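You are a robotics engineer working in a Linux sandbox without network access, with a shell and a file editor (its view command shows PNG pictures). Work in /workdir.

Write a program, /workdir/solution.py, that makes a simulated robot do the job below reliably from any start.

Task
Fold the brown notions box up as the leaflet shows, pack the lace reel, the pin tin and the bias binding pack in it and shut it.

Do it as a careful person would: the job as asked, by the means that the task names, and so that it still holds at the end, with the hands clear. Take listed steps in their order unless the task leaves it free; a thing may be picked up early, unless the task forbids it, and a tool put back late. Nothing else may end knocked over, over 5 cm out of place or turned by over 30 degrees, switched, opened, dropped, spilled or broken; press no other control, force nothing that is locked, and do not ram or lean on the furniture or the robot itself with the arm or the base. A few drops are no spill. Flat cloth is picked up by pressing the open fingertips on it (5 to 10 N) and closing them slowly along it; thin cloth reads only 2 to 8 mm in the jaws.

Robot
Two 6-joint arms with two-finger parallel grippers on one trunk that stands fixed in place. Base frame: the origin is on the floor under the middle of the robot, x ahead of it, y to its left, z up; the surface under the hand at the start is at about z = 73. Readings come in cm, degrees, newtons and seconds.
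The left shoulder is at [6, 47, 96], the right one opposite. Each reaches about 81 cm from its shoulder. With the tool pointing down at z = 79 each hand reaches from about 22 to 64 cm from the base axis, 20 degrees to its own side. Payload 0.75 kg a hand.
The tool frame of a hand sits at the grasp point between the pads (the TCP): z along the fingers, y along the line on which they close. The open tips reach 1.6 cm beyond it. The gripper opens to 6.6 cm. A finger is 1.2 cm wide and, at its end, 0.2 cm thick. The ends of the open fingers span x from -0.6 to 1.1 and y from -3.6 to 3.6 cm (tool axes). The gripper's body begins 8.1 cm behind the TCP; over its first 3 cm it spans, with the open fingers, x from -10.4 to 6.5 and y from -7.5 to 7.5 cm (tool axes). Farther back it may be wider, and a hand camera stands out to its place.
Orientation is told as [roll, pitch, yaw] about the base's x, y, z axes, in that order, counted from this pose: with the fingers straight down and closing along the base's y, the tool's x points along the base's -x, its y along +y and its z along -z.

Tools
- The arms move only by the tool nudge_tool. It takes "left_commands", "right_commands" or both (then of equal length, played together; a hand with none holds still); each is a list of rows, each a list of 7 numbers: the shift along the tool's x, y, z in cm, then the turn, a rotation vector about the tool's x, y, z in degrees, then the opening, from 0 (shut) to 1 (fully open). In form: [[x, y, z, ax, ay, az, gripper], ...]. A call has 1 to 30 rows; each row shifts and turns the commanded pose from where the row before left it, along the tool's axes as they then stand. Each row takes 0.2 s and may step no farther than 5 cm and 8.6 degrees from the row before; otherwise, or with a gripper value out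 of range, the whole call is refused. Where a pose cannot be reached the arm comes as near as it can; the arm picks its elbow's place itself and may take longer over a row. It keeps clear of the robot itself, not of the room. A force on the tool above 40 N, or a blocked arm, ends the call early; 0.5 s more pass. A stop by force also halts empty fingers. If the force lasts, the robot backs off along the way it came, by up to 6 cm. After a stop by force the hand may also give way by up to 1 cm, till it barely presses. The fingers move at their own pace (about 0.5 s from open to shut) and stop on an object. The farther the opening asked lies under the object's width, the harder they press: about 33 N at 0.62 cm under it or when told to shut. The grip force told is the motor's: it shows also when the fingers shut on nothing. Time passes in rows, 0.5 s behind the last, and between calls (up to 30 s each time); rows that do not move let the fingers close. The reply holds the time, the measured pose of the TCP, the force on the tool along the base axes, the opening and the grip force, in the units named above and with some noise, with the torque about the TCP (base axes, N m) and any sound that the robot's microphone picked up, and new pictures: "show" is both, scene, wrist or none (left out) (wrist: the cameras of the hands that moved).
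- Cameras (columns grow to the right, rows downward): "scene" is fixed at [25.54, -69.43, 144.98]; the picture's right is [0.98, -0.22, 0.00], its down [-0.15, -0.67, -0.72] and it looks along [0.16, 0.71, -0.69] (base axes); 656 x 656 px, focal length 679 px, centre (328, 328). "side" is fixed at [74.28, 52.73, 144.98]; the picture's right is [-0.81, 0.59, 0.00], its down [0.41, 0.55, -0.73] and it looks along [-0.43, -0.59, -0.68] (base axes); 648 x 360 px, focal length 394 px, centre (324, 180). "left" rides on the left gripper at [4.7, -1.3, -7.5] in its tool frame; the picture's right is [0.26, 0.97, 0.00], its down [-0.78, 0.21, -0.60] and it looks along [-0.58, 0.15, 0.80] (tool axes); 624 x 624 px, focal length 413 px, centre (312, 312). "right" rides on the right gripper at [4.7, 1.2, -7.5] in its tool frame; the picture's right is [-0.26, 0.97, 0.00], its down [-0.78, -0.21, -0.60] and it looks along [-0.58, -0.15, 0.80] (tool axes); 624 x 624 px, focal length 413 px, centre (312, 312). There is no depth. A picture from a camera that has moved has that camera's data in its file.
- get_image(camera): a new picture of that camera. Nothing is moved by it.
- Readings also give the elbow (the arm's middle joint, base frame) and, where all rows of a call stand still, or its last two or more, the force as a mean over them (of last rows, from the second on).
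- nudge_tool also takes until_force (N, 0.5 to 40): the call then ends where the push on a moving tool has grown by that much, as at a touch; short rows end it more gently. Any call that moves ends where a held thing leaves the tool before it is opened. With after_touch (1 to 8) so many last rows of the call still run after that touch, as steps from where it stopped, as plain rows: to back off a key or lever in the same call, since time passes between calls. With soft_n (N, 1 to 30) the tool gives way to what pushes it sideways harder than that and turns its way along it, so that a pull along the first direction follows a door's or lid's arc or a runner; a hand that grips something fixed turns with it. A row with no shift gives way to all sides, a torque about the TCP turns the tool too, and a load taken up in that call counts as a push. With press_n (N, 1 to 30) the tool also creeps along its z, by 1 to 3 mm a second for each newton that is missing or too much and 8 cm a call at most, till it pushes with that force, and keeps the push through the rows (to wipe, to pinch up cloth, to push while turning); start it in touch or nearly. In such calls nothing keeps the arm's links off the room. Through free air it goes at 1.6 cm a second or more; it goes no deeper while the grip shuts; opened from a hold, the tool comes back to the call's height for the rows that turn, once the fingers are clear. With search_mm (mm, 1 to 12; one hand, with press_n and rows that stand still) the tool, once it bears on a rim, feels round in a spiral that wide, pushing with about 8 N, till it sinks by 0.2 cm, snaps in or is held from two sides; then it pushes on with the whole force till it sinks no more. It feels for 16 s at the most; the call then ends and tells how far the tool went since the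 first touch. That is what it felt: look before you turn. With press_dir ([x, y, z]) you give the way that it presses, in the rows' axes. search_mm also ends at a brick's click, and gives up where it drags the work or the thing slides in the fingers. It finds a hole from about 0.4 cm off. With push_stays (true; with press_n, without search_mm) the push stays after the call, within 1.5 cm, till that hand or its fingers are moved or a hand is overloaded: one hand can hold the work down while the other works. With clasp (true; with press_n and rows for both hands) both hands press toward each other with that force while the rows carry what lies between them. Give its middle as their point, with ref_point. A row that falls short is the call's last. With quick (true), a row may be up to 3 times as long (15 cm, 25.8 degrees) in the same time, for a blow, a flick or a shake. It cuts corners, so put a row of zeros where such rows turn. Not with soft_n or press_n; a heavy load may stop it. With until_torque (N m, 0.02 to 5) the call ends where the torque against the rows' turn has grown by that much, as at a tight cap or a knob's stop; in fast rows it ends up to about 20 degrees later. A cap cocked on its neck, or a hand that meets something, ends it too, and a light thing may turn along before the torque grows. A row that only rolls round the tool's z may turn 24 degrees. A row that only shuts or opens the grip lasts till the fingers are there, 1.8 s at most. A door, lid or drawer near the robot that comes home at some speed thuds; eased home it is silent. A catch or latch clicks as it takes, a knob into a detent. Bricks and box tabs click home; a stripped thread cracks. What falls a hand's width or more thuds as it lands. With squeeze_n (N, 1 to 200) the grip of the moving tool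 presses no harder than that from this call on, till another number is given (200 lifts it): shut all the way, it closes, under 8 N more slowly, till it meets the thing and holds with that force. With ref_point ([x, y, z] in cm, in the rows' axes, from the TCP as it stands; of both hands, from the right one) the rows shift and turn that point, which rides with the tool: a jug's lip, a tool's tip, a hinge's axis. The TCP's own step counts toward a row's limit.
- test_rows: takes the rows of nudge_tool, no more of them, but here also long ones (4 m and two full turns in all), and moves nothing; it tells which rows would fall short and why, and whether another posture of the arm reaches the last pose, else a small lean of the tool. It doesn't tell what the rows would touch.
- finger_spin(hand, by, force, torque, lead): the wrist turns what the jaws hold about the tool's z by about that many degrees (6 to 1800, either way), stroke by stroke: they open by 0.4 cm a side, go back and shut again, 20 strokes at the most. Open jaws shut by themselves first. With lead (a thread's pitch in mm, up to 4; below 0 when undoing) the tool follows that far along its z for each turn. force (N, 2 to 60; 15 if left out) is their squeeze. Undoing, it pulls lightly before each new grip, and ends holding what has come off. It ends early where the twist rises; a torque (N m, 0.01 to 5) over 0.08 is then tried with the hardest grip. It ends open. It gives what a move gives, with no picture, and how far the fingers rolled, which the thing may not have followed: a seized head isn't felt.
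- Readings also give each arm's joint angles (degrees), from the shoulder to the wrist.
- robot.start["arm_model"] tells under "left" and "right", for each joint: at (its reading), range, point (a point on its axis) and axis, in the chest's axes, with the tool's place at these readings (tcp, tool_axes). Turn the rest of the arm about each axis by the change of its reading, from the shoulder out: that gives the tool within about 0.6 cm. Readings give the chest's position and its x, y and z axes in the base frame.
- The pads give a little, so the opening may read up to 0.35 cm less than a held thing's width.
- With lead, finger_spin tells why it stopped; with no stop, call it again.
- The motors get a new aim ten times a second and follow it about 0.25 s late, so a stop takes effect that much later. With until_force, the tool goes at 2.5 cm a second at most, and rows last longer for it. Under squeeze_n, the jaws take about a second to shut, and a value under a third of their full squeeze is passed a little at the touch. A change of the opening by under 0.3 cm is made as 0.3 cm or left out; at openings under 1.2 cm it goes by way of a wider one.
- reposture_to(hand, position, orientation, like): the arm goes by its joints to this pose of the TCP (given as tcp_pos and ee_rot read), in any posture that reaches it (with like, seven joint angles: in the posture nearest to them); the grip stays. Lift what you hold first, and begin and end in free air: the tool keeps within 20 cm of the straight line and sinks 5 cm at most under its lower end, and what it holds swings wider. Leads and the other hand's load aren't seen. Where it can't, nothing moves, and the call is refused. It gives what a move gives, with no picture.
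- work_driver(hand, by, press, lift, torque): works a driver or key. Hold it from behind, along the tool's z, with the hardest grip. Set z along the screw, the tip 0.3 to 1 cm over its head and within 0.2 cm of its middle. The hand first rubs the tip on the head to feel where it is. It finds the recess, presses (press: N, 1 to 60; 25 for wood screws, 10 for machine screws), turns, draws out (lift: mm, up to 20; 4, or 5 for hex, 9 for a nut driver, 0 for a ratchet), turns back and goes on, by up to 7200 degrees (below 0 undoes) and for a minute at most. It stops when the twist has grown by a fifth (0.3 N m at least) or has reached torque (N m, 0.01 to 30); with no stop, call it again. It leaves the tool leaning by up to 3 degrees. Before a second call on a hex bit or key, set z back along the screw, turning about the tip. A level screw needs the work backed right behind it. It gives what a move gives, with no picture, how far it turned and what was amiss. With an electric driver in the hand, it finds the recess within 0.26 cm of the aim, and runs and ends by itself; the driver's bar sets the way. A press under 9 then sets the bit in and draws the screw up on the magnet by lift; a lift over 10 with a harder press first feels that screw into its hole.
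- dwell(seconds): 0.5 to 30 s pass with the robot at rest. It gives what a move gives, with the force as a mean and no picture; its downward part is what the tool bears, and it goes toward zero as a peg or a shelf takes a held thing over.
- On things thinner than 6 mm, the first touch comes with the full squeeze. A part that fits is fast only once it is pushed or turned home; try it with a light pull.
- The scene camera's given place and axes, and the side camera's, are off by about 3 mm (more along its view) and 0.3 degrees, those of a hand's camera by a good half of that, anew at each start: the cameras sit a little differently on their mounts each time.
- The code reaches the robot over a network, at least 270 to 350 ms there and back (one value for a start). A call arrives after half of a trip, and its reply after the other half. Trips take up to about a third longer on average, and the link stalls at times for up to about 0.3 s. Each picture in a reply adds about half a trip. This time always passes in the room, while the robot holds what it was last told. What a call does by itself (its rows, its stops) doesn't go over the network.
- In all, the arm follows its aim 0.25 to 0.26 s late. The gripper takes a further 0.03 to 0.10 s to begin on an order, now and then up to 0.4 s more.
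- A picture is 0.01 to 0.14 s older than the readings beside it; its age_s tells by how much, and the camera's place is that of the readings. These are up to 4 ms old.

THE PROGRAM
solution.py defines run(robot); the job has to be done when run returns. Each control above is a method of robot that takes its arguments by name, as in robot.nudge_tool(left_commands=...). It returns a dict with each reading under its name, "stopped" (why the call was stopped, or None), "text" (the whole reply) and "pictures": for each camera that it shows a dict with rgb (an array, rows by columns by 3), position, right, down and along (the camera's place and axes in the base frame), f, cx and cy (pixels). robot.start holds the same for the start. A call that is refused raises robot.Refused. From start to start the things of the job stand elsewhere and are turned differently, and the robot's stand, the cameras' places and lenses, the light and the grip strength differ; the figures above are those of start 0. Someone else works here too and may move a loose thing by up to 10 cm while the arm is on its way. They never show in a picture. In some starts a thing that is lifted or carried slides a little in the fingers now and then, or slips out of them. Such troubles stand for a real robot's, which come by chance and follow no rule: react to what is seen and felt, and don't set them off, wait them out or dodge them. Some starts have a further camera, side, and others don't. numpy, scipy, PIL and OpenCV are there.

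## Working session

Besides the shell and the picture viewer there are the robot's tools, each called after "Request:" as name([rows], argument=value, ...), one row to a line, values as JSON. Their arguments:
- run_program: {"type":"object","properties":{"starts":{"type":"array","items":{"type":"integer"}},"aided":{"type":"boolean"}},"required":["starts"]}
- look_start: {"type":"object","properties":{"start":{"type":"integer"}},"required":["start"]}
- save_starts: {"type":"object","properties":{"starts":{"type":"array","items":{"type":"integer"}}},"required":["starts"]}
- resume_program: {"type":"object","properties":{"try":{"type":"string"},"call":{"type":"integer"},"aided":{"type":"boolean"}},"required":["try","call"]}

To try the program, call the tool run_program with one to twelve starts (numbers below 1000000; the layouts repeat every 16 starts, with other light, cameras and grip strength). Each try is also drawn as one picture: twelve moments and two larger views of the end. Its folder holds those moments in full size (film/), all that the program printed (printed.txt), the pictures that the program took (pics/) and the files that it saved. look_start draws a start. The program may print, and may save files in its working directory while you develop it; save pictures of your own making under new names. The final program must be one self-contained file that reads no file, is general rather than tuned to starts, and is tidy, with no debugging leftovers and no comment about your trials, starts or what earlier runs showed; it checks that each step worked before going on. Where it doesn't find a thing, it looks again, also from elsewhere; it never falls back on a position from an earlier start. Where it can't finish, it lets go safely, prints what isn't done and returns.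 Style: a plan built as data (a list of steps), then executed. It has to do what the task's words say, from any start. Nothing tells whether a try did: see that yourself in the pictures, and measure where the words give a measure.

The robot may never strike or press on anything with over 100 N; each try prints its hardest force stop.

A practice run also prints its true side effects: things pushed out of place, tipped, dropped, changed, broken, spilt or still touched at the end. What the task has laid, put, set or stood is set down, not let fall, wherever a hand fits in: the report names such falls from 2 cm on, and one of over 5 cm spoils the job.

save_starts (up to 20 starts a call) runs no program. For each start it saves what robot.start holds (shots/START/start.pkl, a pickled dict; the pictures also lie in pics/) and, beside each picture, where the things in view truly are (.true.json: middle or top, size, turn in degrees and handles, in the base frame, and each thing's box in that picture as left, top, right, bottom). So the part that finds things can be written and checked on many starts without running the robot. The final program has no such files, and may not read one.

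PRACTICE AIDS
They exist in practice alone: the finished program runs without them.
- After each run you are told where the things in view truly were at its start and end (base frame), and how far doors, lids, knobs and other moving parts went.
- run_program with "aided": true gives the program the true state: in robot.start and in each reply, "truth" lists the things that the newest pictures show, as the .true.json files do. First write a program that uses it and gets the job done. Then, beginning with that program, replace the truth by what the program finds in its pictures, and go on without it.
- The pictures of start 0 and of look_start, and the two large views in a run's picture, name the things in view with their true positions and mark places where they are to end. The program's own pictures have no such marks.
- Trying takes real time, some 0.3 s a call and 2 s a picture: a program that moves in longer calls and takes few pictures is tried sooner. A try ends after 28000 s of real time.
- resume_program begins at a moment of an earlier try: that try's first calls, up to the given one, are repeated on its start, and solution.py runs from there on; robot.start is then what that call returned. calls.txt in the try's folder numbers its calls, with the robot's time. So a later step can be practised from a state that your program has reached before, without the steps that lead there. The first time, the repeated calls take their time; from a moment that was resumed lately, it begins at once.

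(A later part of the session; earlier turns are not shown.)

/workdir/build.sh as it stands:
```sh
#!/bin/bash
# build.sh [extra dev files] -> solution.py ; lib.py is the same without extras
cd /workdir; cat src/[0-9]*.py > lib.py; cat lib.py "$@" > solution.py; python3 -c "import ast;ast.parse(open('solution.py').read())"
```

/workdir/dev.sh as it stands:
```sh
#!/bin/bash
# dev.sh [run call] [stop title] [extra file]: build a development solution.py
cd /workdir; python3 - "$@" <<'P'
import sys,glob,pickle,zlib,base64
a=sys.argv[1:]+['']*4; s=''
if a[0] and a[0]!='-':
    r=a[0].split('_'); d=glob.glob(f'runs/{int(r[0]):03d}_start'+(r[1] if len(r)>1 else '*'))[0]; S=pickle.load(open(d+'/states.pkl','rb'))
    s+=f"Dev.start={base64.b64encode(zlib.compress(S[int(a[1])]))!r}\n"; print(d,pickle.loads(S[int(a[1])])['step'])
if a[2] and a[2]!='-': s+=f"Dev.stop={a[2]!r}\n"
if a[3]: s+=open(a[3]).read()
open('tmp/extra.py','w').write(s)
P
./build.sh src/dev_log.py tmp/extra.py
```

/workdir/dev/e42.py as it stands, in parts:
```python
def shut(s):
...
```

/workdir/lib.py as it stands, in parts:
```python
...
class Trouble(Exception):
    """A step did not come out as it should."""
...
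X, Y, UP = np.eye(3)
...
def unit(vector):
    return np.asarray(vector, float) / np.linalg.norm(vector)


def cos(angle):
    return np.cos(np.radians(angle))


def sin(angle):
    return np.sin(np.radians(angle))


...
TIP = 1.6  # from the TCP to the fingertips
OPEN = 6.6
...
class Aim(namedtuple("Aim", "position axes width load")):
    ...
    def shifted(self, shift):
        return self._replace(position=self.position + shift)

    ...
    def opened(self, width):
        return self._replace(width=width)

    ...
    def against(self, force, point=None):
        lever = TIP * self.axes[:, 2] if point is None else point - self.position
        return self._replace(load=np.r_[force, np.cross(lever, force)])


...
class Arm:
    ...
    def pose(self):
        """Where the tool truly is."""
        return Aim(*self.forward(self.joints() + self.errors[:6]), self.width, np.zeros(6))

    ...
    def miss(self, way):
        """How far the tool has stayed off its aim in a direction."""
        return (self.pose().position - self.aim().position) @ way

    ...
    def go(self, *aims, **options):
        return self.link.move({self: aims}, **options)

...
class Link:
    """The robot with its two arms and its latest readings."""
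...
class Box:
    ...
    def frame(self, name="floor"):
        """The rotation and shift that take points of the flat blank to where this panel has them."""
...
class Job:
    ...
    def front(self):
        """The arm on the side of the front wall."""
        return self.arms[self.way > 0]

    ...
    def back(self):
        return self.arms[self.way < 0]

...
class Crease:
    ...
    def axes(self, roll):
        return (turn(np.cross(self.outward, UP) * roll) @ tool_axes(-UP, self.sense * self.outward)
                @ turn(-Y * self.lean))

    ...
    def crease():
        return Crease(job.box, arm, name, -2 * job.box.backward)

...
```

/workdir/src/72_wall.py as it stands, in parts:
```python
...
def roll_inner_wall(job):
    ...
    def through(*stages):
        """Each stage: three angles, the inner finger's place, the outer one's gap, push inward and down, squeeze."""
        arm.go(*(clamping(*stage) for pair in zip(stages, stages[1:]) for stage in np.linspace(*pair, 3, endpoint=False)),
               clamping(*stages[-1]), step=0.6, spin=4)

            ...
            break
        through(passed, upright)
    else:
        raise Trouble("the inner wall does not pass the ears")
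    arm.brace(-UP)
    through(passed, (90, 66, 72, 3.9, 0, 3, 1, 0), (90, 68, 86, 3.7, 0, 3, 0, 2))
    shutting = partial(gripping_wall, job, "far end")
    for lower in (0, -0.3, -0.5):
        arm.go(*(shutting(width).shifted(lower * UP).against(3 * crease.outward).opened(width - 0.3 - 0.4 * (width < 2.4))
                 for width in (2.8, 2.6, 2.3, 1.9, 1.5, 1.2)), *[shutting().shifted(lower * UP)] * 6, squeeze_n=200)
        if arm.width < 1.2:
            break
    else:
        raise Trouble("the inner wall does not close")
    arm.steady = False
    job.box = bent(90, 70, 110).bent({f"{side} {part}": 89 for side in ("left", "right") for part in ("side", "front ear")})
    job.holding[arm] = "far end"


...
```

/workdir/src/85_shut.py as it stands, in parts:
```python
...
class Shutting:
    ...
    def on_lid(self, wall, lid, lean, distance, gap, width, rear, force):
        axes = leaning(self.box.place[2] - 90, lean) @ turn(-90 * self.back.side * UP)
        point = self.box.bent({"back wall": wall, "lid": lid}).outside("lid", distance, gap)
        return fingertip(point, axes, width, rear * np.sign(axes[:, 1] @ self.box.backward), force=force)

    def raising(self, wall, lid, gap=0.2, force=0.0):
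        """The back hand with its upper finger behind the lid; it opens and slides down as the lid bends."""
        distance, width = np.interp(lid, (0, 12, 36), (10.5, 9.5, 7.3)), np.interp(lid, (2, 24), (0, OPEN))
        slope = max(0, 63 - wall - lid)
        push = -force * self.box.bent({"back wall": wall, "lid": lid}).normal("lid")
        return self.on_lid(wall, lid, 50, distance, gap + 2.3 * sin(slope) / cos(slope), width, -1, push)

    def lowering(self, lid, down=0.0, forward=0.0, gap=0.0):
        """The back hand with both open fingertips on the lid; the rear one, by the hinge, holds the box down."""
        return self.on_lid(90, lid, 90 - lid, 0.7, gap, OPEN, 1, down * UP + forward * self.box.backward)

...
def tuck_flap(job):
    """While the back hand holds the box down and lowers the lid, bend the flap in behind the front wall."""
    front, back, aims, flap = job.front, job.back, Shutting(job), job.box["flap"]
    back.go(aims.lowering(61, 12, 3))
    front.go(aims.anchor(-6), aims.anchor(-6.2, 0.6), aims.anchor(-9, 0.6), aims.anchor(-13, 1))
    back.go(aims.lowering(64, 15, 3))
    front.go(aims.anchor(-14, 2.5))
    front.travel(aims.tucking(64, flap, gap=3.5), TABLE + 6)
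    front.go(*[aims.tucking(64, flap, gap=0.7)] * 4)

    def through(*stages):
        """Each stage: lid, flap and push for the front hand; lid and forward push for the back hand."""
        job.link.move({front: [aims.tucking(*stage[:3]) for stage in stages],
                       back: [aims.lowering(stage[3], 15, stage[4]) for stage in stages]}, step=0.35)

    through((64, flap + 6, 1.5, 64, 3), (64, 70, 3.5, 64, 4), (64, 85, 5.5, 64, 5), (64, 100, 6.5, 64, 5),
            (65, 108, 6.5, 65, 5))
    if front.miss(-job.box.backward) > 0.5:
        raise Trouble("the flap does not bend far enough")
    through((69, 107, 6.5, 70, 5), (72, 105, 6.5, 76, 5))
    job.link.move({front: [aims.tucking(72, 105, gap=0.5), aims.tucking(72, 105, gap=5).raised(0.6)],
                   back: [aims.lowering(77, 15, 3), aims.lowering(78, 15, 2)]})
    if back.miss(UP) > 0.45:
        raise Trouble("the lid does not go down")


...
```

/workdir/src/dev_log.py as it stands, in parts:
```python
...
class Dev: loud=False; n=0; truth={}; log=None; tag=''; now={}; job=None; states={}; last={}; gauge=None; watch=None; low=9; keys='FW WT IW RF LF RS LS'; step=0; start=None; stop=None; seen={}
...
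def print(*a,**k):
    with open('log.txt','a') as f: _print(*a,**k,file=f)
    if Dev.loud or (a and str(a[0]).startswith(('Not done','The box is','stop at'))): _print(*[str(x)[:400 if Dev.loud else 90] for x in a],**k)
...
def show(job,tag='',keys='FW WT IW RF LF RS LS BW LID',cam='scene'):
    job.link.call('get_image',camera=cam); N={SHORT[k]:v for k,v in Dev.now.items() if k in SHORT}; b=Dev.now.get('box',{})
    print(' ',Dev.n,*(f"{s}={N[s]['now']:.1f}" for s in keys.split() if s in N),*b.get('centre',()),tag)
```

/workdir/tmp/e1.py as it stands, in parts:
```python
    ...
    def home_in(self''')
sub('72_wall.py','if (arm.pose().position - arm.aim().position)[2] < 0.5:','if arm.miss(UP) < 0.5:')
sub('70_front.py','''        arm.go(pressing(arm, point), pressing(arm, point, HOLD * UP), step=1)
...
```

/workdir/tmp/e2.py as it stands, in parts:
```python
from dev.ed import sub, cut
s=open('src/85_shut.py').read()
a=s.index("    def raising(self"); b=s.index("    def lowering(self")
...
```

```bash
cd /workdir; python3 - <<'E'
import glob,re
for d in sorted(glob.glob('runs/11[23]_*')+glob.glob('runs/12[01]_*')):
    L=[l for l in open(d+'/trace.txt') if 'shut the lid' in l]
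    by={}
    for l in L: by.setdefault(int(l.split()[0]),[]).append(l)
    ks=sorted(by); prev=False
    for k in ks:
        two=len(by[k])==2
        if two and not prev:
            o=[]
            for kk in (k,k+1):
              for l in sorted(by.get(kk,[]),key=lambda l:float(re.search(r'w=([\d.]+)',l).group(1))):
                off=[float(x) for x in re.search(r'off=\[(.*?)\]',l).group(1).split()]; F=[float(x) for x in re.search(r'F=\[(.*?)\]',l).group(1).split()]
                o.append(f"{off} {F[2]:.0f}")
            print(d[5:],k,*o)
        prev=two
E
```

```text
112_start0 504 [-0.56, 0.41, -0.22] -12 [-0.24, -0.16, -0.03] 19 [-0.15, -0.08, 0.03] -6 [-0.23, -0.19, -0.05] 20
112_start11 450 [-0.51, 0.44, 0.15] -7 [-0.2, 0.02, -0.07] 20 [0.14, -0.26, -0.12] -7 [-0.19, -0.0, -0.07] 19
112_start13 524 [-0.58, 0.44, -0.13] -9 [-0.11, -0.37, -0.01] 20 [-0.04, -0.07, -0.08] -6 [-0.1, -0.37, -0.0] 20
112_start2 472 [-0.36, 0.56, -0.07] -10 [-0.14, 0.04, -0.11] 18 [0.29, 0.01, -0.14] -7 [-0.14, -0.0, -0.11] 19
113_start1 400 [-0.65, 0.52, -0.17] -10 [-0.14, -0.0, -0.15] 19 [-0.01, -0.05, -0.19] -8 [-0.13, 0.0, -0.16] 19
113_start10 454 [0.68, -0.49, 0.18] -6 [0.02, 0.12, 0.45] 25 [0.08, -0.0, -0.15] -6 [0.18, -0.14, 0.62] 24
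113_start12 486 [-0.48, 0.34, -0.14] -10 [-0.08, -0.07, -0.01] 22 [0.08, 0.07, 0.12] -7 [-0.08, -0.1, 0.02] 22
113_start3 454 [-0.59, 0.51, -0.26] -10 [-0.18, -0.13, -0.03] 20 [-0.06, 0.08, -0.32] -6 [-0.19, -0.16, -0.05] 20
113_start4 455 [-0.61, 0.6, 0.03] -8 [-0.25, -0.12, -0.03] 19 [0.1, -0.12, -0.13] -7 [-0.25, -0.13, -0.03] 20
113_start5 507 [-0.45, 0.43, 0.08] -10 [-0.2, 0.01, 0.02] 20 [0.0, -0.01, -0.14] -5 [-0.2, -0.02, 0.0] 21
113_start6 462 [-0.67, -0.38, -0.43] -11 [-0.15, 0.11, 0.04] 21 [0.02, 0.03, -0.24] -7 [-0.16, 0.12, 0.04] 21
113_start8 476 [-0.62, 0.4, -0.32] -12 [-0.22, -0.34, -0.05] 19 [-0.01, 0.07, -0.04] -6 [-0.21, -0.34, -0.06] 19
120_start10 500 [-0.76, 1.21, 0.7] -5 [-0.19, -0.36, -0.17] 17 [-0.73, 1.33, 0.77] -5 [-0.16, -0.33, -0.08] 19
120_start10 533 [-0.37, 0.64, 0.14] -1 [-0.07, -0.25, -0.16] 18 [-0.33, 0.27, -0.35] -12 [-0.08, -0.28, -0.07] 19
121_start14 491 [-0.5, 0.67, -0.04] -10 [-0.06, -0.12, -0.17] 19 [-0.62, 0.48, -0.25] -12 [-0.05, -0.1, -0.13] 17
121_start15 506 [-0.55, 0.59, -0.09] -9 [-0.23, -0.26, -0.09] 20 [-0.61, 0.37, -0.3] -12 [-0.2, -0.22, -0.05] 20
121_start22 584 [-0.34, -0.54, 0.02] -10 [-0.19, 0.03, -0.22] 20 [-0.4, -0.29, -0.33] -12 [-0.18, 0.02, -0.16] 20
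121_start32 645 [-0.53, 0.69, -0.1] -10 [-0.21, -0.17, -0.07] 21 [-0.58, 0.43, -0.32] -11 [-0.2, -0.18, -0.03] 20
121_start43 473 [-1.03, 1.19, 0.65] -5 [-0.18, -0.17, -0.21] 19 [-1.03, 1.25, 0.73] -5 [-0.2, -0.16, -0.11] 20
121_start43 506 [-1.1, 1.19, 0.77] -5 [-0.12, -0.3, -0.21] 17 [-1.06, 1.25, 0.79] -5 [-0.11, -0.29, -0.11] 18
121_start43 539 [-0.66, 0.44, 0.0] -8 [0.1, -0.09, -0.22] 18 [-0.6, 0.05, -0.28] -10 [0.1, -0.19, -0.09] 19
121_start7 507 [-0.65, 0.56, -0.01] -8 [-0.07, -0.07, -0.18] 20 [-0.67, 0.42, -0.23] -11 [-0.08, -0.04, -0.15] 18
121_start9 499 [-0.7, 0.32, -0.06] -10 [-0.26, -0.11, -0.05] 21 [-0.53, 0.39, 0.18] -8 [-0.25, -0.11, -0.0] 21
```

```bash
cd /workdir; python3 - <<'E'
from dev.ed import sub, cut
sub('85_shut.py','''        return self.on_lid(wall, lid, 50, distance, gap + 2.3 * sin(slope) / cos(slope), width, -1, push)''',
'''        return self.on_lid(wall, lid, min(50, 176 - wall - lid), distance, gap + 2.3 * sin(slope) / cos(slope),
                           width, -1, push)''')
sub('85_shut.py','90 - lid, 0.7, gap, OPEN','90 - lid, 0.5, gap, OPEN')
sub('85_shut.py','back.go(aims.lowering(61, 12, 3))','back.go(aims.lowering(61, 9, 3))')
sub('85_shut.py','back.go(aims.lowering(64, 15, 3))','back.go(aims.lowering(64, 9, 3))')
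sub('85_shut.py','aims.lowering(stage[3], 15, stage[4]) for','aims.lowering(stage[3], 3 * stage[4], stage[4]) for')
sub('85_shut.py','''(64, 100, 6.5, 64, 5),
            (65, 108, 6.5, 65, 5))
    if front.miss(-job.box.backward) > 0.5:
        raise Trouble("the flap does not bend far enough")
    through((69, 107, 6.5, 70, 5), (72, 105, 6.5, 76, 5))''','''(64, 100, 6.3, 64, 5),
            (65, 106, 6.3, 65, 5))
    if front.miss(-job.box.backward) > 0.5:
        raise Trouble("the flap does not bend far enough")
    if front.miss(unit(job.box.backward + UP)) > 0.9:
        raise Trouble("the fingers have missed the edge of the flap")
    through((69, 106, 6.3, 70, 5), (72, 105, 6.3, 76, 5))''')
sub('72_wall.py','''        arm.go(*(shutting(width).shifted(lower * UP).against(3 * crease.outward).opened(width - 0.3 - 0.4 * (width < 2.4))
                 for width in (2.8, 2.6, 2.3, 1.9, 1.5, 1.2)), *[shutting().shifted(lower * UP)] * 6, squeeze_n=200)
        if arm.width < 1.2:
            break
''','''        shut = shutting().shifted(lower * UP)
        arm.go(*(shutting(width).shifted(lower * UP).against(3 * crease.outward).opened(opening)
                 for width, opening in ((2.8, 2.5), (2.6, 2.3), (2.3, 1.6), (1.9, 1.2), (1.5, 0.8), (1.2, 0.5))),
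               *[shut] * 6, squeeze_n=200)
        for _ in range(2):
            if arm.width > 1.0:  # the squeeze sags as the card yields, and a fresh grip restores it
                arm.go(*[shut.opened(arm.width + 0.05)] * 3, *[shut] * 5)
        if arm.width < 1.2:
            break
''')
E
cat > tmp/x7.py <<'E'
Dev.loud=True
_mv=Link.move
def mv(self,ways,**k):
    r=_mv(self,ways,**k); job=Dev.job
    if Dev.tag.startswith('shut') and job.front in ways and job.front.width<0.3 and job.front.pose().position[2]<83.5 and len(ways[job.front])>1:
        ax,o=job.box.frame(); p=job.front.pose(); b=job.back.pose()
        tip=ax.T@(p.position+TIP*p.axes[:,2]-o); r=[ax.T@(b.position+b.axes@[0,f*b.width/2,TIP]-o) for f in (-1,1)]
        show(job,f'F{tip[1:].round(1)} B{r[0][1:].round(1)}{r[1][1:].round(1)}','BW LID FL',cam='scene')
Link.move=mv
E
./dev.sh 121_43 453 - tmp/x7.py
```

```text
runs/121_start43 shut the lid
```

Request:
resume_program(try="runs/121_start43", call=453, aided=true)

```text
start 43: the program ran to its end; ended at 1066 s after 39 calls; force stops 0; side effects: none; picture: runs/126_start43/film.png
truly, at the start (base frame, cm): brown notions box middle [41.5, 4.6, 73.1], turned -34.0 degrees; lace reel middle [48.5, 40.4, 73.9], turned -113.0 degrees; brown notions box inside top [41.6, 4.7, 73.3], turned -34.0 degrees; pin tin middle [56.6, -18.8, 73.9], turned -37.0 degrees; bias binding pack middle [62.7, 37.3, 73.8], turned -102.0 degrees; brown notions box left lid wing middle [43.5, 25.5, 73.1], turned to 0.0 degrees (shut 90.0, open 0.0); brown notions box lid flap middle [56.3, 26.6, 73.1], turned to 0.0 degrees (shut 90.0, open 0.0); brown notions box left back ear middle [37.5, 18.5, 73.1], turned to 0.0 degrees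 (shut 90.0, open 0.0); brown notions box left front ear middle [27.1, 2.9, 73.1], turned to -0.0 degrees (shut 90.0, open 0.0); brown notions box lid middle [51.7, 19.6, 73.1], turned to -0.0 degrees (shut 90.0, open 0.0); brown notions box wall top middle [34.8, -5.4, 73.1], turned to -0.0 degrees (shut 90.0, open 0.0); brown notions box front wall middle [36.3, -3.1, 73.1], turned to -0.0 degrees (shut 90.0, open 0.0); brown notions box inner wall middle [33.3, -7.7, 73.1], turned to 0.0 degrees (shut 90.0, open 0.0); brown notions box left side middle [32.3, 10.8, 73.1], turned to 0.0 degrees (shut 90.0, open 0.0); brown notions box back wall middle [46.7, 12.3, 73.1], turned to -0.0 degrees (shut 90.0, open 0.0); brown notions box right front ear middle [45.4, -9.5, 73.1], turned to -0.0 degrees (shut 90.0, open 0.0)
truly, at the end (base frame, cm): brown notions box middle [37.7, 0.4, 73.1], turned 1.0 degrees; lace reel middle [34.3, -2.4, 74.2], turned 167.0 degrees; brown notions box inside top [37.7, 0.5, 73.3], turned 1.0 degrees; pin tin middle [40.6, -1.2, 74.2], turned 25.0 degrees; bias binding pack middle [37.7, 3.8, 74.1], turned -179.0 degrees; button bowl middle [49.0, -57.0, 87.4], turned 0.0 degrees; brown notions box wall top middle [37.8, -6.2, 78.0], turned to 90.5 degrees (shut 90.0, open 0.0); brown notions box left back ear middle [31.7, 6.9, 75.6], turned to 89.5 degrees (shut 90.0, open 0.0); brown notions box back wall middle [37.6, 7.3, 75.6], turned to 88.9 degrees (shut 90.0, open 0.0); brown notions box front wall middle [37.8, -6.6, 75.6], turned to 89.4 degrees (shut 90.0, open 0.0); brown notions box inner wall middle [37.8, -5.9, 75.6], turned to 88.7 degrees (shut 90.0, open 0.0); brown notions box lid flap middle [37.8, -5.5, 75.6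], turned to 87.0 degrees (shut 90.0, open 0.0); brown notions box right back ear middle [43.6, 7.0, 75.6], turned to 89.5 degrees (shut 90.0, open 0.0); brown notions box right front ear middle [43.6, -6.2, 75.6], turned to 89.6 degrees (shut 90.0, open 0.0); brown notions box lid middle [37.7, 0.9, 77.7], turned to 93.0 degrees (shut 90.0, open 0.0); brown notions box left lid wing middle [29.5, 0.6, 75.9], turned to 89.3 degrees (shut 90.0, open 0.0)
truly, parts that move: brown notions box left lid wing turns from 90 (shut) to 0 (open) degrees: 0 at the start, 0 to 89.3 on the way, 89.3 at the end; brown notions box lid flap turns from 90 (shut) to 0 (open) degrees: 0 at the start, 0 to 115.3 on the way, 87 at the end; brown notions box left back ear turns from 90 (shut) to 0 (open) degrees: 0 at the start, 0 to 91.7 on the way, 89.5 at the end; brown notions box left front ear turns from 90 (shut) to 0 (open) degrees: -0 at the start, -0 to 89.6 on the way, 89.6 at the end; brown notions box lid turns from 90 (shut) to 0 (open) degrees: -0 at the start, -0.8 to 93 on the way, 93 at the end; brown notions box wall top turns from 90 (shut) to 0 (open) degrees: -0 at the start, -0 to 90.5 on the way, 90.5 at the end; brown notions box front wall turns from 90 (shut) to 0 (open) degrees: -0 at the start, -0 to 90.5 on the way, 89.4 at the end; brown notions box inner wall turns from 90 (shut) to 0 (open) degrees: 0 at the start, 0 to 93.1 on the way, 88.7 at the end
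  472 BW=90.6 LID=63.5 FL=48.3 37.7 0.4 73.1 F[-12.7   7. ] B[0.5 8. ][6.4 5.1]
  474 BW=90.6 LID=63.5 FL=48.3 37.7 0.4 73.1 F[-10.   7.] B[0.5 8. ][6.4 5.1]
  476 BW=90.6 LID=64.1 FL=114.1 37.7 0.3 73.1 F[-5.1  5.9] B[0.5 7.9][6.4 5.1]
  478 BW=90.6 LID=75.0 FL=114.8 37.7 0.3 73.1 F[-5.5  5.8] B[-0.   6.7][6.3 5.1]
  480 BW=90.5 LID=77.1 FL=97.8 37.7 0.3 73.1 F[-11.1   6.5] B[-0.1  6.4][6.3 5. ]
453:shut the lid #487 t=1053 [38.1  0.   0.3] [ 0.4 -0.4 -0.7] BW=87/89 LID=89/93! FL=95/87!
The box is folded, packed and shut.
```

```bash
cd /workdir; tail -22 runs/121_start26/log.txt | cut -c1-150; ./dev.sh 121_26 443 -
```

```text
352:roll the inner wall over #366 t=726 [ 38.9 -13.7   0.5] [0.1 0.6 0.5] LS=89/88 LF=89/86 RF=89/83! LB=81/85! FW=90/49! WT=70/54! IW=110/46!
   #375 heard: click, click
366:lock the tabs #378 t=751 [38.4 -6.8 -0.2] [ 0.3 -0.6 -1.2] WT=87/72! IW=92/108!
378:press the tabs home #391 t=774 [38.  -6.4  0.5] [-0.1 -0.2 -0.5] WT=90/83! IW=89/96!
391:set the far back ear squar #402 t=793 [38.3 -6.5  0.6] [ 0.1 -0.2 -0.4] LS=93 RS=90/89 RB=88/87
402:set the near back ear squa #407 t=803 [38.2 -6.5  0.1] [ 0.1 -0.1  0.1] LB=91/89 FW=87/89
407:fold the back wall up #422 t=842 [38.2 -6.7 -0.8] [ 0.  -0.3 -0.8] BW=34/34
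422:crease the far wing #429 t=862 [38.3 -6.7 -0. ] [ 0.2 -0.4 -0. ] RW=58
429:crease the far wing #443 t=894 [38.2 -6.7 -0.1] [ 0.1 -0.4 -0.1] RW=90
443:crease the near wing #451 t=920 [ 39.1  -9.4 -14.9] [ 0.1 -0.3  0.1] BW=28/29 LW=59
451:crease the near wing #464 t=954 [ 38.3  -9.  -11.2] [ 0.1 -0.3 -0.2] LS=89/89 LW=83
464:crease the near wing #465 t=956 [ 38.3  -9.  -11.2] 
crease the near wing: the work is out of the left hand's reach
466:crease the near wing #467 t=960 [ 38.3  -9.  -11.2] 
crease the near wing: the work is out of the left hand's reach
468:crease the near wing #469 t=963 [ 38.3  -9.  -11.2] 
crease the near wing: the work is out of the left hand's reach
470:crease the near wing #471 t=967 [ 38.3  -9.  -11.2] 
crease the near wing: the work is out of the left hand's reach
472:crease the near wing #473 t=971 [ 38.3  -9.  -11.2] 
crease the near wing: the work is out of the left hand's reach
Not done: crease the near wing; crease the flap; stand the box ready for packing; pack the lace reel; pack the pin tin; pack the bias binding pack; sh
runs/121_start26 crease the near wing
```

Request:
resume_program(try="runs/121_start26", call=443, aided=true)

```text
start 26: the program ran to its end; ended at 1171 s after 117 calls; force stops 0; side effects: none; picture: runs/127_start26/film.png
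truly, at the start (base frame, cm): brown notions box middle [46.2, 9.1, 73.1], turned 4.0 degrees; lace reel middle [58.4, 43.7, 73.9], turned 37.0 degrees; brown notions box inside top [46.2, 9.3, 73.3], turned 4.0 degrees; pin tin middle [54.8, -32.7, 73.9], turned -133.0 degrees; bias binding pack middle [39.4, 44.2, 73.8], turned -132.0 degrees; brown notions box left front ear middle [35.9, -1.2, 73.1], turned to -0.0 degrees (shut 90.0, open 0.0); brown notions box left lid wing middle [35.0, 26.8, 73.1], turned to 0.0 degrees (shut 90.0, open 0.0); brown notions box lid middle [45.0, 27.2, 73.1], turned to -0.0 degrees (shut 90.0, open 0.0); brown notions box left side middle [35.2, 8.3, 73.1], turned to 0.0 degrees (shut 90.0, open 0.0); brown notions box lid flap middle [44.4, 35.5, 73.1], turned to 0.0 degrees (shut 90.0, open 0.0); brown notions box wall top middle [47.1, -3.0, 73.1], turned to -0.0 degrees (shut 90.0, open 0.0); brown notions box front wall middle [46.9, -0.2, 73.1], turned to -0.0 degrees (shut 90.0, open 0.0); brown notions box inner wall middle [47.3, -5.6, 73.1], turned to 0.0 degrees (shut 90.0, open 0.0); brown notions box left back ear middle [34.6, 17.6, 73.1], turned to 0.0 degrees (shut 90.0, open 0.0); brown notions box back wall middle [45.6, 18.4, 73.1], turned to -0.0 degrees (shut 90.0, open 0.0); brown notions box right lid wing middle [54.9, 28.2, 73.1], turned to 0.0 degrees (shut 90.0, open 0.0)
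truly, at the end (base frame, cm): brown notions box middle [37.5, 0.0, 73.1], turned 1.0 degrees; lace reel middle [34.1, -2.5, 74.2], turned -48.0 degrees; brown notions box inside top [37.5, 0.2, 73.3], turned 1.0 degrees; pin tin middle [40.4, -1.9, 74.2], turned -59.0 degrees; bias binding pack middle [37.8, 3.3, 74.1], turned -180.0 degrees; button bowl middle [49.0, -57.0, 87.4], turned 0.0 degrees; brown notions box wall top middle [37.5, -6.6, 77.9], turned to 91.6 degrees (shut 90.0, open 0.0); brown notions box left front ear middle [31.8, -6.6, 75.6], turned to 89.6 degrees (shut 90.0, open 0.0); brown notions box left back ear middle [31.4, 6.6, 75.6], turned to 89.5 degrees (shut 90.0, open 0.0); brown notions box front wall middle [37.5, -6.9, 75.6], turned to 89.4 degrees (shut 90.0, open 0.0); brown notions box back wall middle [37.4, 7.0, 75.6], turned to 89.4 degrees (shut 90.0, open 0.0); brown notions box inner wall middle [37.5, -6.2, 75.6], turned to 87.6 degrees (shut 90.0, open 0.0); brown notions box lid flap middle [37.5, -5.8, 75.5], turned to 87.4 degrees (shut 90.0, open 0.0); brown notions box right front ear middle [43.3, -6.5, 75.6], turned to 89.6 degrees (shut 90.0, open 0.0); brown notions box right back ear middle [43.4, 6.7, 75.6], turned to 89.5 degrees (shut 90.0, open 0.0); brown notions box lid middle [37.5, 0.6, 77.7], turned to 92.7 degrees (shut 90.0, open 0.0)
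truly, parts that move: brown notions box left front ear turns from 90 (shut) to 0 (open) degrees: -0 at the start, -16.5 to 152.2 on the way, 89.6 at the end; brown notions box left lid wing turns from 90 (shut) to 0 (open) degrees: 0 at the start, 0 to 156.1 on the way, 88.3 at the end; brown notions box lid turns from 90 (shut) to 0 (open) degrees: -0 at the start, -0.9 to 92.7 on the way, 92.7 at the end; brown notions box left side turns from 90 (shut) to 0 (open) degrees: 0 at the start, 0 to 145 on the way, 89.4 at the end; brown notions box lid flap turns from 90 (shut) to 0 (open) degrees: 0 at the start, 0 to 114.8 on the way, 87.4 at the end; brown notions box wall top turns from 90 (shut) to 0 (open) degrees: -0 at the start, -0 to 93.1 on the way, 91.6 at the end; brown notions box front wall turns from 90 (shut) to 0 (open) degrees: -0 at the start, -0 to 90.5 on the way, 89.4 at the end; brown notions box inner wall turns from 90 (shut) to 0 (open) degrees: 0 at the start, -0.2 to 109.2 on the way, 87.6 at the end
The box is folded, packed and shut.
```

```bash
cd /workdir; ./dev.sh - - -
```

```text
(no output)
```

Request:
run_program(starts=[48,49,50,51,52,53,54,56,60,61], aided=true)

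```text
start 48: the program ran to its end; ended at 1096 s after 521 calls; force stops 0; side effects: none; picture: runs/128_start48/film.png
truly, at the start (base frame, cm): brown notions box middle [44.3, -9.5, 73.1], turned -12.0 degrees; lace reel middle [39.6, 27.9, 73.9], turned -58.0 degrees; brown notions box inside top [44.3, -9.4, 73.3], turned -12.0 degrees; pin tin middle [42.2, -35.8, 73.9], turned -175.0 degrees; bias binding pack middle [36.0, 19.7, 73.8], turned -165.0 degrees; brown notions box left lid wing middle [38.2, 10.5, 73.1], turned to 0.0 degrees (shut 90.0, open 0.0); brown notions box lid flap middle [49.7, 16.4, 73.1], turned to 0.0 degrees (shut 90.0, open 0.0); brown notions box lid middle [48.0, 8.2, 73.1], turned to -0.0 degrees (shut 90.0, open 0.0); brown notions box left back ear middle [35.3, 1.8, 73.1], turned to 0.0 degrees (shut 90.0, open 0.0); brown notions box back wall middle [46.2, -0.4, 73.1], turned to -0.0 degrees (shut 90.0, open 0.0); brown notions box right lid wing middle [57.8, 6.5, 73.1], turned to 0.0 degrees (shut 90.0, open 0.0); brown notions box left front ear middle [31.5, -16.6, 73.1], turned to -0.0 degrees (shut 90.0, open 0.0); brown notions box left side middle [33.4, -7.3, 73.1], turned to 0.0 degrees (shut 90.0, open 0.0); brown notions box front wall middle [42.4, -18.7, 73.1], turned to -0.0 degrees (shut 90.0, open 0.0); brown notions box wall top middle [41.8, -21.3, 73.1], turned to -0.0 degrees (shut 90.0, open 0.0); brown notions box inner wall middle [41.3, -24.0, 73.1], turned to 0.0 degrees (shut 90.0, open 0.0)
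truly, at the end (base frame, cm): brown notions box middle [38.1, -0.4, 73.1], turned -1.0 degrees; lace reel middle [34.3, -3.0, 74.2], turned -129.0 degrees; pin tin middle [41.4, -2.2, 74.2], turned -95.0 degrees; bias binding pack middle [38.7, 3.0, 74.1], turned 179.0 degrees; folded red blouse middle [46.8, 51.5, 75.7], turned -89.0 degrees; brown notions box wall top middle [38.0, -7.1, 77.9], turned to 91.2 degrees (shut 90.0, open 0.0); folded red blouse middle [47.5, 50.7, 73.9], turned -91.0 degrees; brown notions box left front ear middle [32.3, -7.0, 75.6], turned to 89.6 degrees (shut 90.0, open 0.0); brown notions box left back ear middle [32.2, 6.2, 75.6], turned to 89.4 degrees (shut 90.0, open 0.0); brown notions box front wall middle [38.0, -7.4, 75.6], turned to 89.4 degrees (shut 90.0, open 0.0); brown notions box back wall middle [38.2, 6.5, 75.6], turned to 87.9 degrees (shut 90.0, open 0.0); brown notions box inner wall middle [38.0, -6.7, 75.6], turned to 88.0 degrees (shut 90.0, open 0.0); brown notions box lid flap middle [38.0, -6.2, 75.5], turned to 85.4 degrees (shut 90.0, open 0.0); brown notions box right front ear middle [43.8, -7.1, 75.6], turned to 89.6 degrees (shut 90.0, open 0.0); brown notions box right back ear middle [44.2, 6.1, 75.6], turned to 89.4 degrees (shut 90.0, open 0.0); brown notions box lid middle [38.1, 0.2, 77.7], turned to 94.4 degrees (shut 90.0, open 0.0)
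truly, parts that move: brown notions box left lid wing turns from 90 (shut) to 0 (open) degrees: 0 at the start, 0 to 165.4 on the way, 94.3 at the end; brown notions box lid flap turns from 90 (shut) to 0 (open) degrees: 0 at the start, 0 to 112.5 on the way, 85.4 at the end; brown notions box lid turns from 90 (shut) to 0 (open) degrees: -0 at the start, -0.9 to 94.4 on the way, 94.4 at the end; brown notions box left back ear turns from 90 (shut) to 0 (open) degrees: 0 at the start, -16.9 to 157 on the way, 89.4 at the end; brown notions box back wall turns from 90 (shut) to 0 (open) degrees: -0 at the start, -1.7 to 90.6 on the way, 87.9 at the end; brown notions box right lid wing turns from 90 (shut) to 0 (open) degrees: 0 at the start, 0 to 161.4 on the way, 91.2 at the end; brown notions box left front ear turns from 90 (shut) to 0 (open) degrees: -0 at the start, -16.8 to 151.4 on the way, 89.6 at the end; brown notions box left side turns from 90 (shut) to 0 (open) degrees: 0 at the start, 0 to 145.4 on the way, 89.6 at the end
The box is folded, packed and shut.

start 49: the program ran to its end; ended at 1035 s after 505 calls; force stops 0; side effects: none; picture: runs/128_start49/film.png
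truly, at the start (base frame, cm): brown notions box middle [46.9, -4.3, 73.1], turned 11.0 degrees; lace reel middle [45.8, 33.4, 73.9], turned 19.0 degrees; brown notions box inside top [46.9, -4.2, 73.3], turned 11.0 degrees; pin tin middle [53.5, -39.7, 73.9], turned -34.0 degrees; bias binding pack middle [33.1, 33.8, 73.8], turned 93.0 degrees; brown notions box left front ear middle [37.9, -15.8, 73.1], turned to -0.0 degrees (shut 90.0, open 0.0); brown notions box lid flap middle [41.9, 21.6, 73.1], turned to 0.0 degrees (shut 90.0, open 0.0); brown notions box left side middle [36.1, -6.5, 73.1], turned to 0.0 degrees (shut 90.0, open 0.0); brown notions box wall top middle [49.2, -16.2, 73.1], turned to -0.0 degrees (shut 90.0, open 0.0); brown notions box front wall middle [48.7, -13.5, 73.1], turned to -0.0 degrees (shut 90.0, open 0.0); brown notions box left lid wing middle [33.6, 11.8, 73.1], turned to 0.0 degrees (shut 90.0, open 0.0); brown notions box inner wall middle [49.8, -18.8, 73.1], turned to 0.0 degrees (shut 90.0, open 0.0); brown notions box lid middle [43.5, 13.4, 73.1], turned to -0.0 degrees (shut 90.0, open 0.0); brown notions box right lid wing middle [53.2, 15.6, 73.1], turned to 0.0 degrees (shut 90.0, open 0.0); brown notions box left back ear middle [34.3, 2.6, 73.1], turned to 0.0 degrees (shut 90.0, open 0.0); brown notions box back wall middle [45.2, 4.8, 73.1], turned to -0.0 degrees (shut 90.0, open 0.0)
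truly, at the end (base frame, cm): brown notions box middle [38.1, -0.4, 73.1], turned -1.0 degrees; lace reel middle [34.4, -2.8, 74.2], turned -54.0 degrees; brown notions box inside top [38.2, -0.3, 73.3], turned -1.0 degrees; pin tin middle [41.4, -2.3, 74.2], turned 45.0 degrees; bias binding pack middle [38.4, 2.9, 74.1], turned -1.0 degrees; folded red blouse middle [46.8, 51.5, 75.7], turned -89.0 degrees; brown notions box wall top middle [38.0, -7.0, 78.0], turned to 90.4 degrees (shut 90.0, open 0.0); folded red blouse middle [47.5, 50.7, 73.9], turned -91.0 degrees; brown notions box left front ear middle [32.3, -6.9, 75.6], turned to 89.6 degrees (shut 90.0, open 0.0); brown notions box left back ear middle [32.3, 6.3, 75.6], turned to 89.5 degrees (shut 90.0, open 0.0); brown notions box front wall middle [38.0, -7.4, 75.6], turned to 89.4 degrees (shut 90.0, open 0.0); brown notions box back wall middle [38.3, 6.6, 75.6], turned to 88.2 degrees (shut 90.0, open 0.0); brown notions box inner wall middle [38.0, -6.7, 75.6], turned to 88.7 degrees (shut 90.0, open 0.0); brown notions box lid flap middle [38.0, -6.2, 75.6], turned to 86.3 degrees (shut 90.0, open 0.0); brown notions box right front ear middle [43.8, -7.1, 75.6], turned to 89.6 degrees (shut 90.0, open 0.0); brown notions box right back ear middle [44.2, 6.1, 75.6], turned to 89.5 degrees (shut 90.0, open 0.0)
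truly, parts that move: brown notions box left front ear turns from 90 (shut) to 0 (open) degrees: -0 at the start, -15.9 to 151.9 on the way, 89.6 at the end; brown notions box lid flap turns from 90 (shut) to 0 (open) degrees: 0 at the start, 0 to 115.4 on the way, 86.3 at the end; brown notions box left side turns from 90 (shut) to 0 (open) degrees: 0 at the start, 0 to 144.8 on the way, 89.4 at the end; brown notions box wall top turns from 90 (shut) to 0 (open) degrees: -0 at the start, -0 to 92 on the way, 90.4 at the end; brown notions box front wall turns from 90 (shut) to 0 (open) degrees: -0 at the start, -0 to 90.6 on the way, 89.4 at the end; brown notions box left lid wing turns from 90 (shut) to 0 (open) degrees: 0 at the start, 0 to 164 on the way, 87.8 at the end; brown notions box inner wall turns from 90 (shut) to 0 (open) degrees: 0 at the start, 0 to 109.5 on the way, 88.7 at the end; brown notions box lid turns from 90 (shut) to 0 (open) degrees: -0 at the start, -0.7 to 93.5 on the way, 93.5 at the end
The box is folded, packed and shut.

start 50: the program ran to its end; ended at 1048 s after 486 calls; force stops 0; side effects: none; picture: runs/128_start50/film.png
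truly, at the start (base frame, cm): brown notions box middle [45.8, -3.9, 73.1], turned 17.0 degrees; lace reel middle [55.0, 27.6, 73.9], turned 76.0 degrees; brown notions box inside top [45.8, -3.8, 73.3], turned 17.0 degrees; pin tin middle [51.6, -29.7, 73.9], turned -10.0 degrees; bias binding pack middle [41.5, 31.0, 73.8], turned 178.0 degrees; brown notions box left side middle [35.2, -7.1, 73.1], turned to 0.0 degrees (shut 90.0, open 0.0); brown notions box left lid wing middle [30.9, 10.8, 73.1], turned to 0.0 degrees (shut 90.0, open 0.0); brown notions box left back ear middle [32.6, 1.7, 73.1], turned to 0.0 degrees (shut 90.0, open 0.0); brown notions box lid flap middle [38.1, 21.4, 73.1], turned to 0.0 degrees (shut 90.0, open 0.0); brown notions box left front ear middle [38.0, -16.2, 73.1], turned to -0.0 degrees (shut 90.0, open 0.0); brown notions box lid middle [40.6, 13.4, 73.1], turned to -0.0 degrees (shut 90.0, open 0.0); brown notions box back wall middle [43.1, 5.0, 73.1], turned to -0.0 degrees (shut 90.0, open 0.0); brown notions box right lid wing middle [50.0, 16.6, 73.1], turned to 0.0 degrees (shut 90.0, open 0.0); brown notions box front wall middle [48.5, -12.8, 73.1], turned to -0.0 degrees (shut 90.0, open 0.0); brown notions box wall top middle [49.3, -15.5, 73.1], turned to -0.0 degrees (shut 90.0, open 0.0); brown notions box inner wall middle [50.1, -18.0, 73.1], turned to 0.0 degrees (shut 90.0, open 0.0)
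truly, at the end (base frame, cm): brown notions box middle [37.4, -0.4, 73.1], turned 1.0 degrees; lace reel middle [33.9, -2.9, 74.2], turned 17.0 degrees; brown notions box inside top [37.4, -0.2, 73.3], turned 1.0 degrees; pin tin middle [40.7, -2.2, 74.2], turned 60.0 degrees; bias binding pack middle [38.0, 3.1, 74.1], turned -179.0 degrees; brown notions box wall top middle [37.5, -7.0, 78.0], turned to 90.2 degrees (shut 90.0, open 0.0); button bowl middle [44.0, -62.0, 87.4], turned 0.0 degrees; folded red blouse middle [41.8, 56.5, 75.7], turned -89.0 degrees; brown notions box left front ear middle [31.7, -7.0, 75.6], turned to 89.6 degrees (shut 90.0, open 0.0); brown notions box left back ear middle [31.3, 6.2, 75.6], turned to 89.4 degrees (shut 90.0, open 0.0); brown notions box front wall middle [37.5, -7.3, 75.6], turned to 89.4 degrees (shut 90.0, open 0.0); folded red blouse middle [42.5, 55.7, 73.9], turned -91.0 degrees; brown notions box back wall middle [37.3, 6.7, 75.6], turned to 87.4 degrees (shut 90.0, open 0.0); brown notions box inner wall middle [37.5, -6.6, 75.6], turned to 88.9 degrees (shut 90.0, open 0.0); brown notions box lid flap middle [37.4, -6.1, 75.7], turned to 86.0 degrees (shut 90.0, open 0.0); brown notions box right front ear middle [43.2, -6.9, 75.6], turned to 89.6 degrees (shut 90.0, open 0.0)
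truly, parts that move: brown notions box left side turns from 90 (shut) to 0 (open) degrees: 0 at the start, 0 to 145.6 on the way, 89.5 at the end; brown notions box left lid wing turns from 90 (shut) to 0 (open) degrees: 0 at the start, 0 to 164.5 on the way, 94.1 at the end; brown notions box left back ear turns from 90 (shut) to 0 (open) degrees: 0 at the start, -17.4 to 154 on the way, 89.4 at the end; brown notions box lid flap turns from 90 (shut) to 0 (open) degrees: 0 at the start, 0 to 115.5 on the way, 86 at the end; brown notions box left front ear turns from 90 (shut) to 0 (open) degrees: -0 at the start, -17.2 to 151.9 on the way, 89.6 at the end; brown notions box lid turns from 90 (shut) to 0 (open) degrees: -0 at the start, -0.8 to 93.6 on the way, 93.6 at the end; brown notions box back wall turns from 90 (shut) to 0 (open) degrees: -0 at the start, -3.8 to 90.7 on the way, 87.4 at the end; brown notions box right lid wing turns from 90 (shut) to 0 (open) degrees: 0 at the start, 0 to 164.2 on the way, 93.5 at the end
The box is folded, packed and shut.

start 51: the program ran to its end; ended at 1093 s after 504 calls; force stops 0; side effects: none; picture: runs/128_start51/film.png
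truly, at the start (base frame, cm): brown notions box middle [42.3, 0.1, 73.1], turned -2.0 degrees; lace reel middle [53.2, 36.7, 73.9], turned 54.0 degrees; brown notions box inside top [42.3, 0.3, 73.3], turned -2.0 degrees; pin tin middle [48.4, -30.0, 73.9], turned 89.0 degrees; bias binding pack middle [32.4, 40.1, 73.8], turned 142.0 degrees; brown notions box left front ear middle [30.9, -8.9, 73.1], turned to -0.0 degrees (shut 90.0, open 0.0); brown notions box left lid wing middle [33.1, 18.9, 73.1], turned to 0.0 degrees (shut 90.0, open 0.0); brown notions box wall top middle [41.8, -11.9, 73.1], turned to -0.0 degrees (shut 90.0, open 0.0); brown notions box front wall middle [41.9, -9.2, 73.1], turned to -0.0 degrees (shut 90.0, open 0.0); brown notions box lid middle [43.1, 18.2, 73.1], turned to -0.0 degrees (shut 90.0, open 0.0); brown notions box inner wall middle [41.7, -14.6, 73.1], turned to 0.0 degrees (shut 90.0, open 0.0); brown notions box left side middle [31.3, 0.6, 73.1], turned to 0.0 degrees (shut 90.0, open 0.0); brown notions box lid flap middle [43.4, 26.6, 73.1], turned to 0.0 degrees (shut 90.0, open 0.0); brown notions box left back ear middle [31.7, 9.8, 73.1], turned to 0.0 degrees (shut 90.0, open 0.0); brown notions box back wall middle [42.7, 9.4, 73.1], turned to -0.0 degrees (shut 90.0, open 0.0); brown notions box right lid wing middle [53.1, 18.1, 73.1], turned to 0.0 degrees (shut 90.0, open 0.0)
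truly, at the end (base frame, cm): brown notions box middle [37.8, -0.6, 73.1], turned -1.0 degrees; lace reel middle [34.3, -3.0, 74.2], turned -24.0 degrees; brown notions box inside top [37.8, -0.4, 73.3], turned -1.0 degrees; pin tin middle [40.8, -2.4, 74.2], turned 163.0 degrees; bias binding pack middle [38.1, 2.7, 74.1], turned 0.0 degrees; button bowl middle [49.0, -57.0, 87.4], turned 0.0 degrees; brown notions box wall top middle [37.7, -7.2, 77.9], turned to 92.4 degrees (shut 90.0, open 0.0); brown notions box left front ear middle [32.0, -7.1, 75.6], turned to 89.6 degrees (shut 90.0, open 0.0); brown notions box left back ear middle [31.9, 6.1, 75.6], turned to 89.4 degrees (shut 90.0, open 0.0); brown notions box front wall middle [37.7, -7.5, 75.6], turned to 89.4 degrees (shut 90.0, open 0.0); brown notions box back wall middle [37.9, 6.5, 75.6], turned to 87.5 degrees (shut 90.0, open 0.0); brown notions box inner wall middle [37.7, -6.8, 75.6], turned to 86.8 degrees (shut 90.0, open 0.0); brown notions box lid flap middle [37.7, -6.3, 75.7], turned to 85.6 degrees (shut 90.0, open 0.0); brown notions box right front ear middle [43.5, -7.2, 75.6], turned to 89.6 degrees (shut 90.0, open 0.0); brown notions box right back ear middle [43.8, 6.0, 75.6], turned to 89.4 degrees (shut 90.0, open 0.0); brown notions box lid middle [37.8, 0.2, 77.8], turned to 94.0 degrees (shut 90.0, open 0.0)
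truly, parts that move: brown notions box left front ear turns from 90 (shut) to 0 (open) degrees: -0 at the start, -16.7 to 151.7 on the way, 89.6 at the end; brown notions box left lid wing turns from 90 (shut) to 0 (open) degrees: 0 at the start, 0 to 169.8 on the way, 90.7 at the end; brown notions box wall top turns from 90 (shut) to 0 (open) degrees: -0 at the start, -0 to 94.4 on the way, 92.4 at the end; brown notions box front wall turns from 90 (shut) to 0 (open) degrees: -0 at the start, -0 to 90.6 on the way, 89.4 at the end; brown notions box lid turns from 90 (shut) to 0 (open) degrees: -0 at the start, -0.7 to 94 on the way, 94 at the end; brown notions box inner wall turns from 90 (shut) to 0 (open) degrees: 0 at the start, -0.1 to 110.5 on the way, 86.8 at the end; brown notions box left side turns from 90 (shut) to 0 (open) degrees: 0 at the start, 0 to 145.2 on the way, 89.5 at the end; brown notions box lid flap turns from 90 (shut) to 0 (open) degrees: 0 at the start, 0 to 115.7 on the way, 85.6 at the end
The box is folded, packed and shut.

start 52: the program ran to its end; ended at 1296 s after 636 calls; force stops 0; side effects: none; picture: runs/128_start52/film.png
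truly, at the start (base frame, cm): brown notions box middle [48.4, -3.0, 73.1], turned 1.0 degrees; lace reel middle [45.0, 33.9, 73.9], turned 116.0 degrees; brown notions box inside top [48.4, -2.8, 73.3], turned 1.0 degrees; pin tin middle [53.8, -30.1, 73.9], turned 74.0 degrees; bias binding pack middle [66.1, 18.0, 73.8], turned 149.0 degrees; brown notions box left lid wing middle [38.0, 15.2, 73.1], turned to 0.0 degrees (shut 90.0, open 0.0); brown notions box lid middle [48.0, 15.1, 73.1], turned to -0.0 degrees (shut 90.0, open 0.0); brown notions box lid flap middle [47.8, 23.5, 73.1], turned to 0.0 degrees (shut 90.0, open 0.0); brown notions box left back ear middle [37.2, 6.0, 73.1], turned to 0.0 degrees (shut 90.0, open 0.0); brown notions box back wall middle [48.2, 6.3, 73.1], turned to -0.0 degrees (shut 90.0, open 0.0); brown notions box left front ear middle [37.6, -12.7, 73.1], turned to -0.0 degrees (shut 90.0, open 0.0); brown notions box left side middle [37.4, -3.2, 73.1], turned to 0.0 degrees (shut 90.0, open 0.0); brown notions box right lid wing middle [58.0, 15.7, 73.1], turned to 0.0 degrees (shut 90.0, open 0.0); brown notions box right back ear middle [59.3, 6.6, 73.1], turned to 0.0 degrees (shut 90.0, open 0.0); brown notions box front wall middle [48.7, -12.3, 73.1], turned to -0.0 degrees (shut 90.0, open 0.0); brown notions box wall top middle [48.7, -15.0, 73.1], turned to -0.0 degrees (shut 90.0, open 0.0)
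truly, at the end (base frame, cm): brown notions box middle [37.8, 0.4, 73.1], turned 2.0 degrees; brown notions box inside top [37.8, 0.6, 73.3], turned 2.0 degrees; pin tin middle [40.8, -1.3, 74.2], turned 146.0 degrees; bias binding pack middle [38.2, 3.7, 74.1], turned -178.0 degrees; folded red blouse middle [46.8, 51.5, 75.7], turned -89.0 degrees; brown notions box wall top middle [38.0, -6.2, 78.0], turned to 90.1 degrees (shut 90.0, open 0.0); folded red blouse middle [47.5, 50.7, 73.9], turned -91.0 degrees; brown notions box left front ear middle [32.3, -6.3, 75.6], turned to 89.6 degrees (shut 90.0, open 0.0); brown notions box left back ear middle [31.6, 6.9, 75.6], turned to 89.6 degrees (shut 90.0, open 0.0); brown notions box front wall middle [38.0, -6.5, 75.6], turned to 89.4 degrees (shut 90.0, open 0.0); brown notions box back wall middle [37.6, 7.4, 75.6], turned to 89.8 degrees (shut 90.0, open 0.0); brown notions box inner wall middle [38.0, -5.8, 75.6], turned to 89.1 degrees (shut 90.0, open 0.0); brown notions box lid flap middle [38.0, -5.4, 75.6], turned to 88.2 degrees (shut 90.0, open 0.0); brown notions box right front ear middle [43.8, -6.0, 75.6], turned to 89.6 degrees (shut 90.0, open 0.0); brown notions box right back ear middle [43.6, 7.2, 75.6], turned to 89.6 degrees (shut 90.0, open 0.0); brown notions box lid middle [37.8, 0.9, 77.8], turned to 91.9 degrees (shut 90.0, open 0.0)
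truly, parts that move: brown notions box left lid wing turns from 90 (shut) to 0 (open) degrees: 0 at the start, 0 to 164.2 on the way, 93.6 at the end; brown notions box lid turns from 90 (shut) to 0 (open) degrees: -0 at the start, -0.8 to 91.9 on the way, 91.9 at the end; brown notions box lid flap turns from 90 (shut) to 0 (open) degrees: 0 at the start, 0 to 112.8 on the way, 88.2 at the end; brown notions box left back ear turns from 90 (shut) to 0 (open) degrees: 0 at the start, -17 to 156.2 on the way, 89.6 at the end; brown notions box back wall turns from 90 (shut) to 0 (open) degrees: -0 at the start, -1.8 to 90.6 on the way, 89.8 at the end; brown notions box left front ear turns from 90 (shut) to 0 (open) degrees: -0 at the start, -16.9 to 151.3 on the way, 89.6 at the end; brown notions box left side turns from 90 (shut) to 0 (open) degrees: 0 at the start, 0 to 145.5 on the way, 89.4 at the end; brown notions box right lid wing turns from 90 (shut) to 0 (open) degrees: 0 at the start, 0 to 162.1 on the way, 92.7 at the end
The box is folded, packed and shut.

start 53: the program ran to its end; ended at 1093 s after 503 calls; force stops 0; side effects: none; picture: runs/128_start53/film.png
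truly, at the start (base frame, cm): brown notions box middle [43.2, -3.2, 73.1], turned -21.0 degrees; lace reel middle [71.1, 22.8, 73.9], turned 151.0 degrees; brown notions box inside top [43.3, -3.0, 73.3], turned -21.0 degrees; pin tin middle [35.5, -29.9, 73.9], turned 60.0 degrees; bias binding pack middle [41.3, 30.1, 73.8], turned -95.0 degrees; brown notions box inner wall middle [37.9, -17.0, 73.1], turned to 0.0 degrees (shut 90.0, open 0.0); brown notions box wall top middle [38.9, -14.5, 73.1], turned to -0.0 degrees (shut 90.0, open 0.0); brown notions box front wall middle [39.9, -11.9, 73.1], turned to -0.0 degrees (shut 90.0, open 0.0); brown notions box left front ear middle [29.5, -8.1, 73.1], turned to -0.0 degrees (shut 90.0, open 0.0); brown notions box right front ear middle [50.1, -16.0, 73.1], turned to -0.0 degrees (shut 90.0, open 0.0); brown notions box left lid wing middle [40.5, 17.6, 73.1], turned to 0.0 degrees (shut 90.0, open 0.0); brown notions box left side middle [32.9, 0.8, 73.1], turned to 0.0 degrees (shut 90.0, open 0.0); brown notions box right side middle [53.6, -7.2, 73.1], turned to 0.0 degrees (shut 90.0, open 0.0); brown notions box left back ear middle [36.2, 9.4, 73.1], turned to 0.0 degrees (shut 90.0, open 0.0); brown notions box lid middle [49.7, 13.7, 73.1], turned to -0.0 degrees (shut 90.0, open 0.0); brown notions box lid flap middle [52.7, 21.5, 73.1], turned to 0.0 degrees (shut 90.0, open 0.0)
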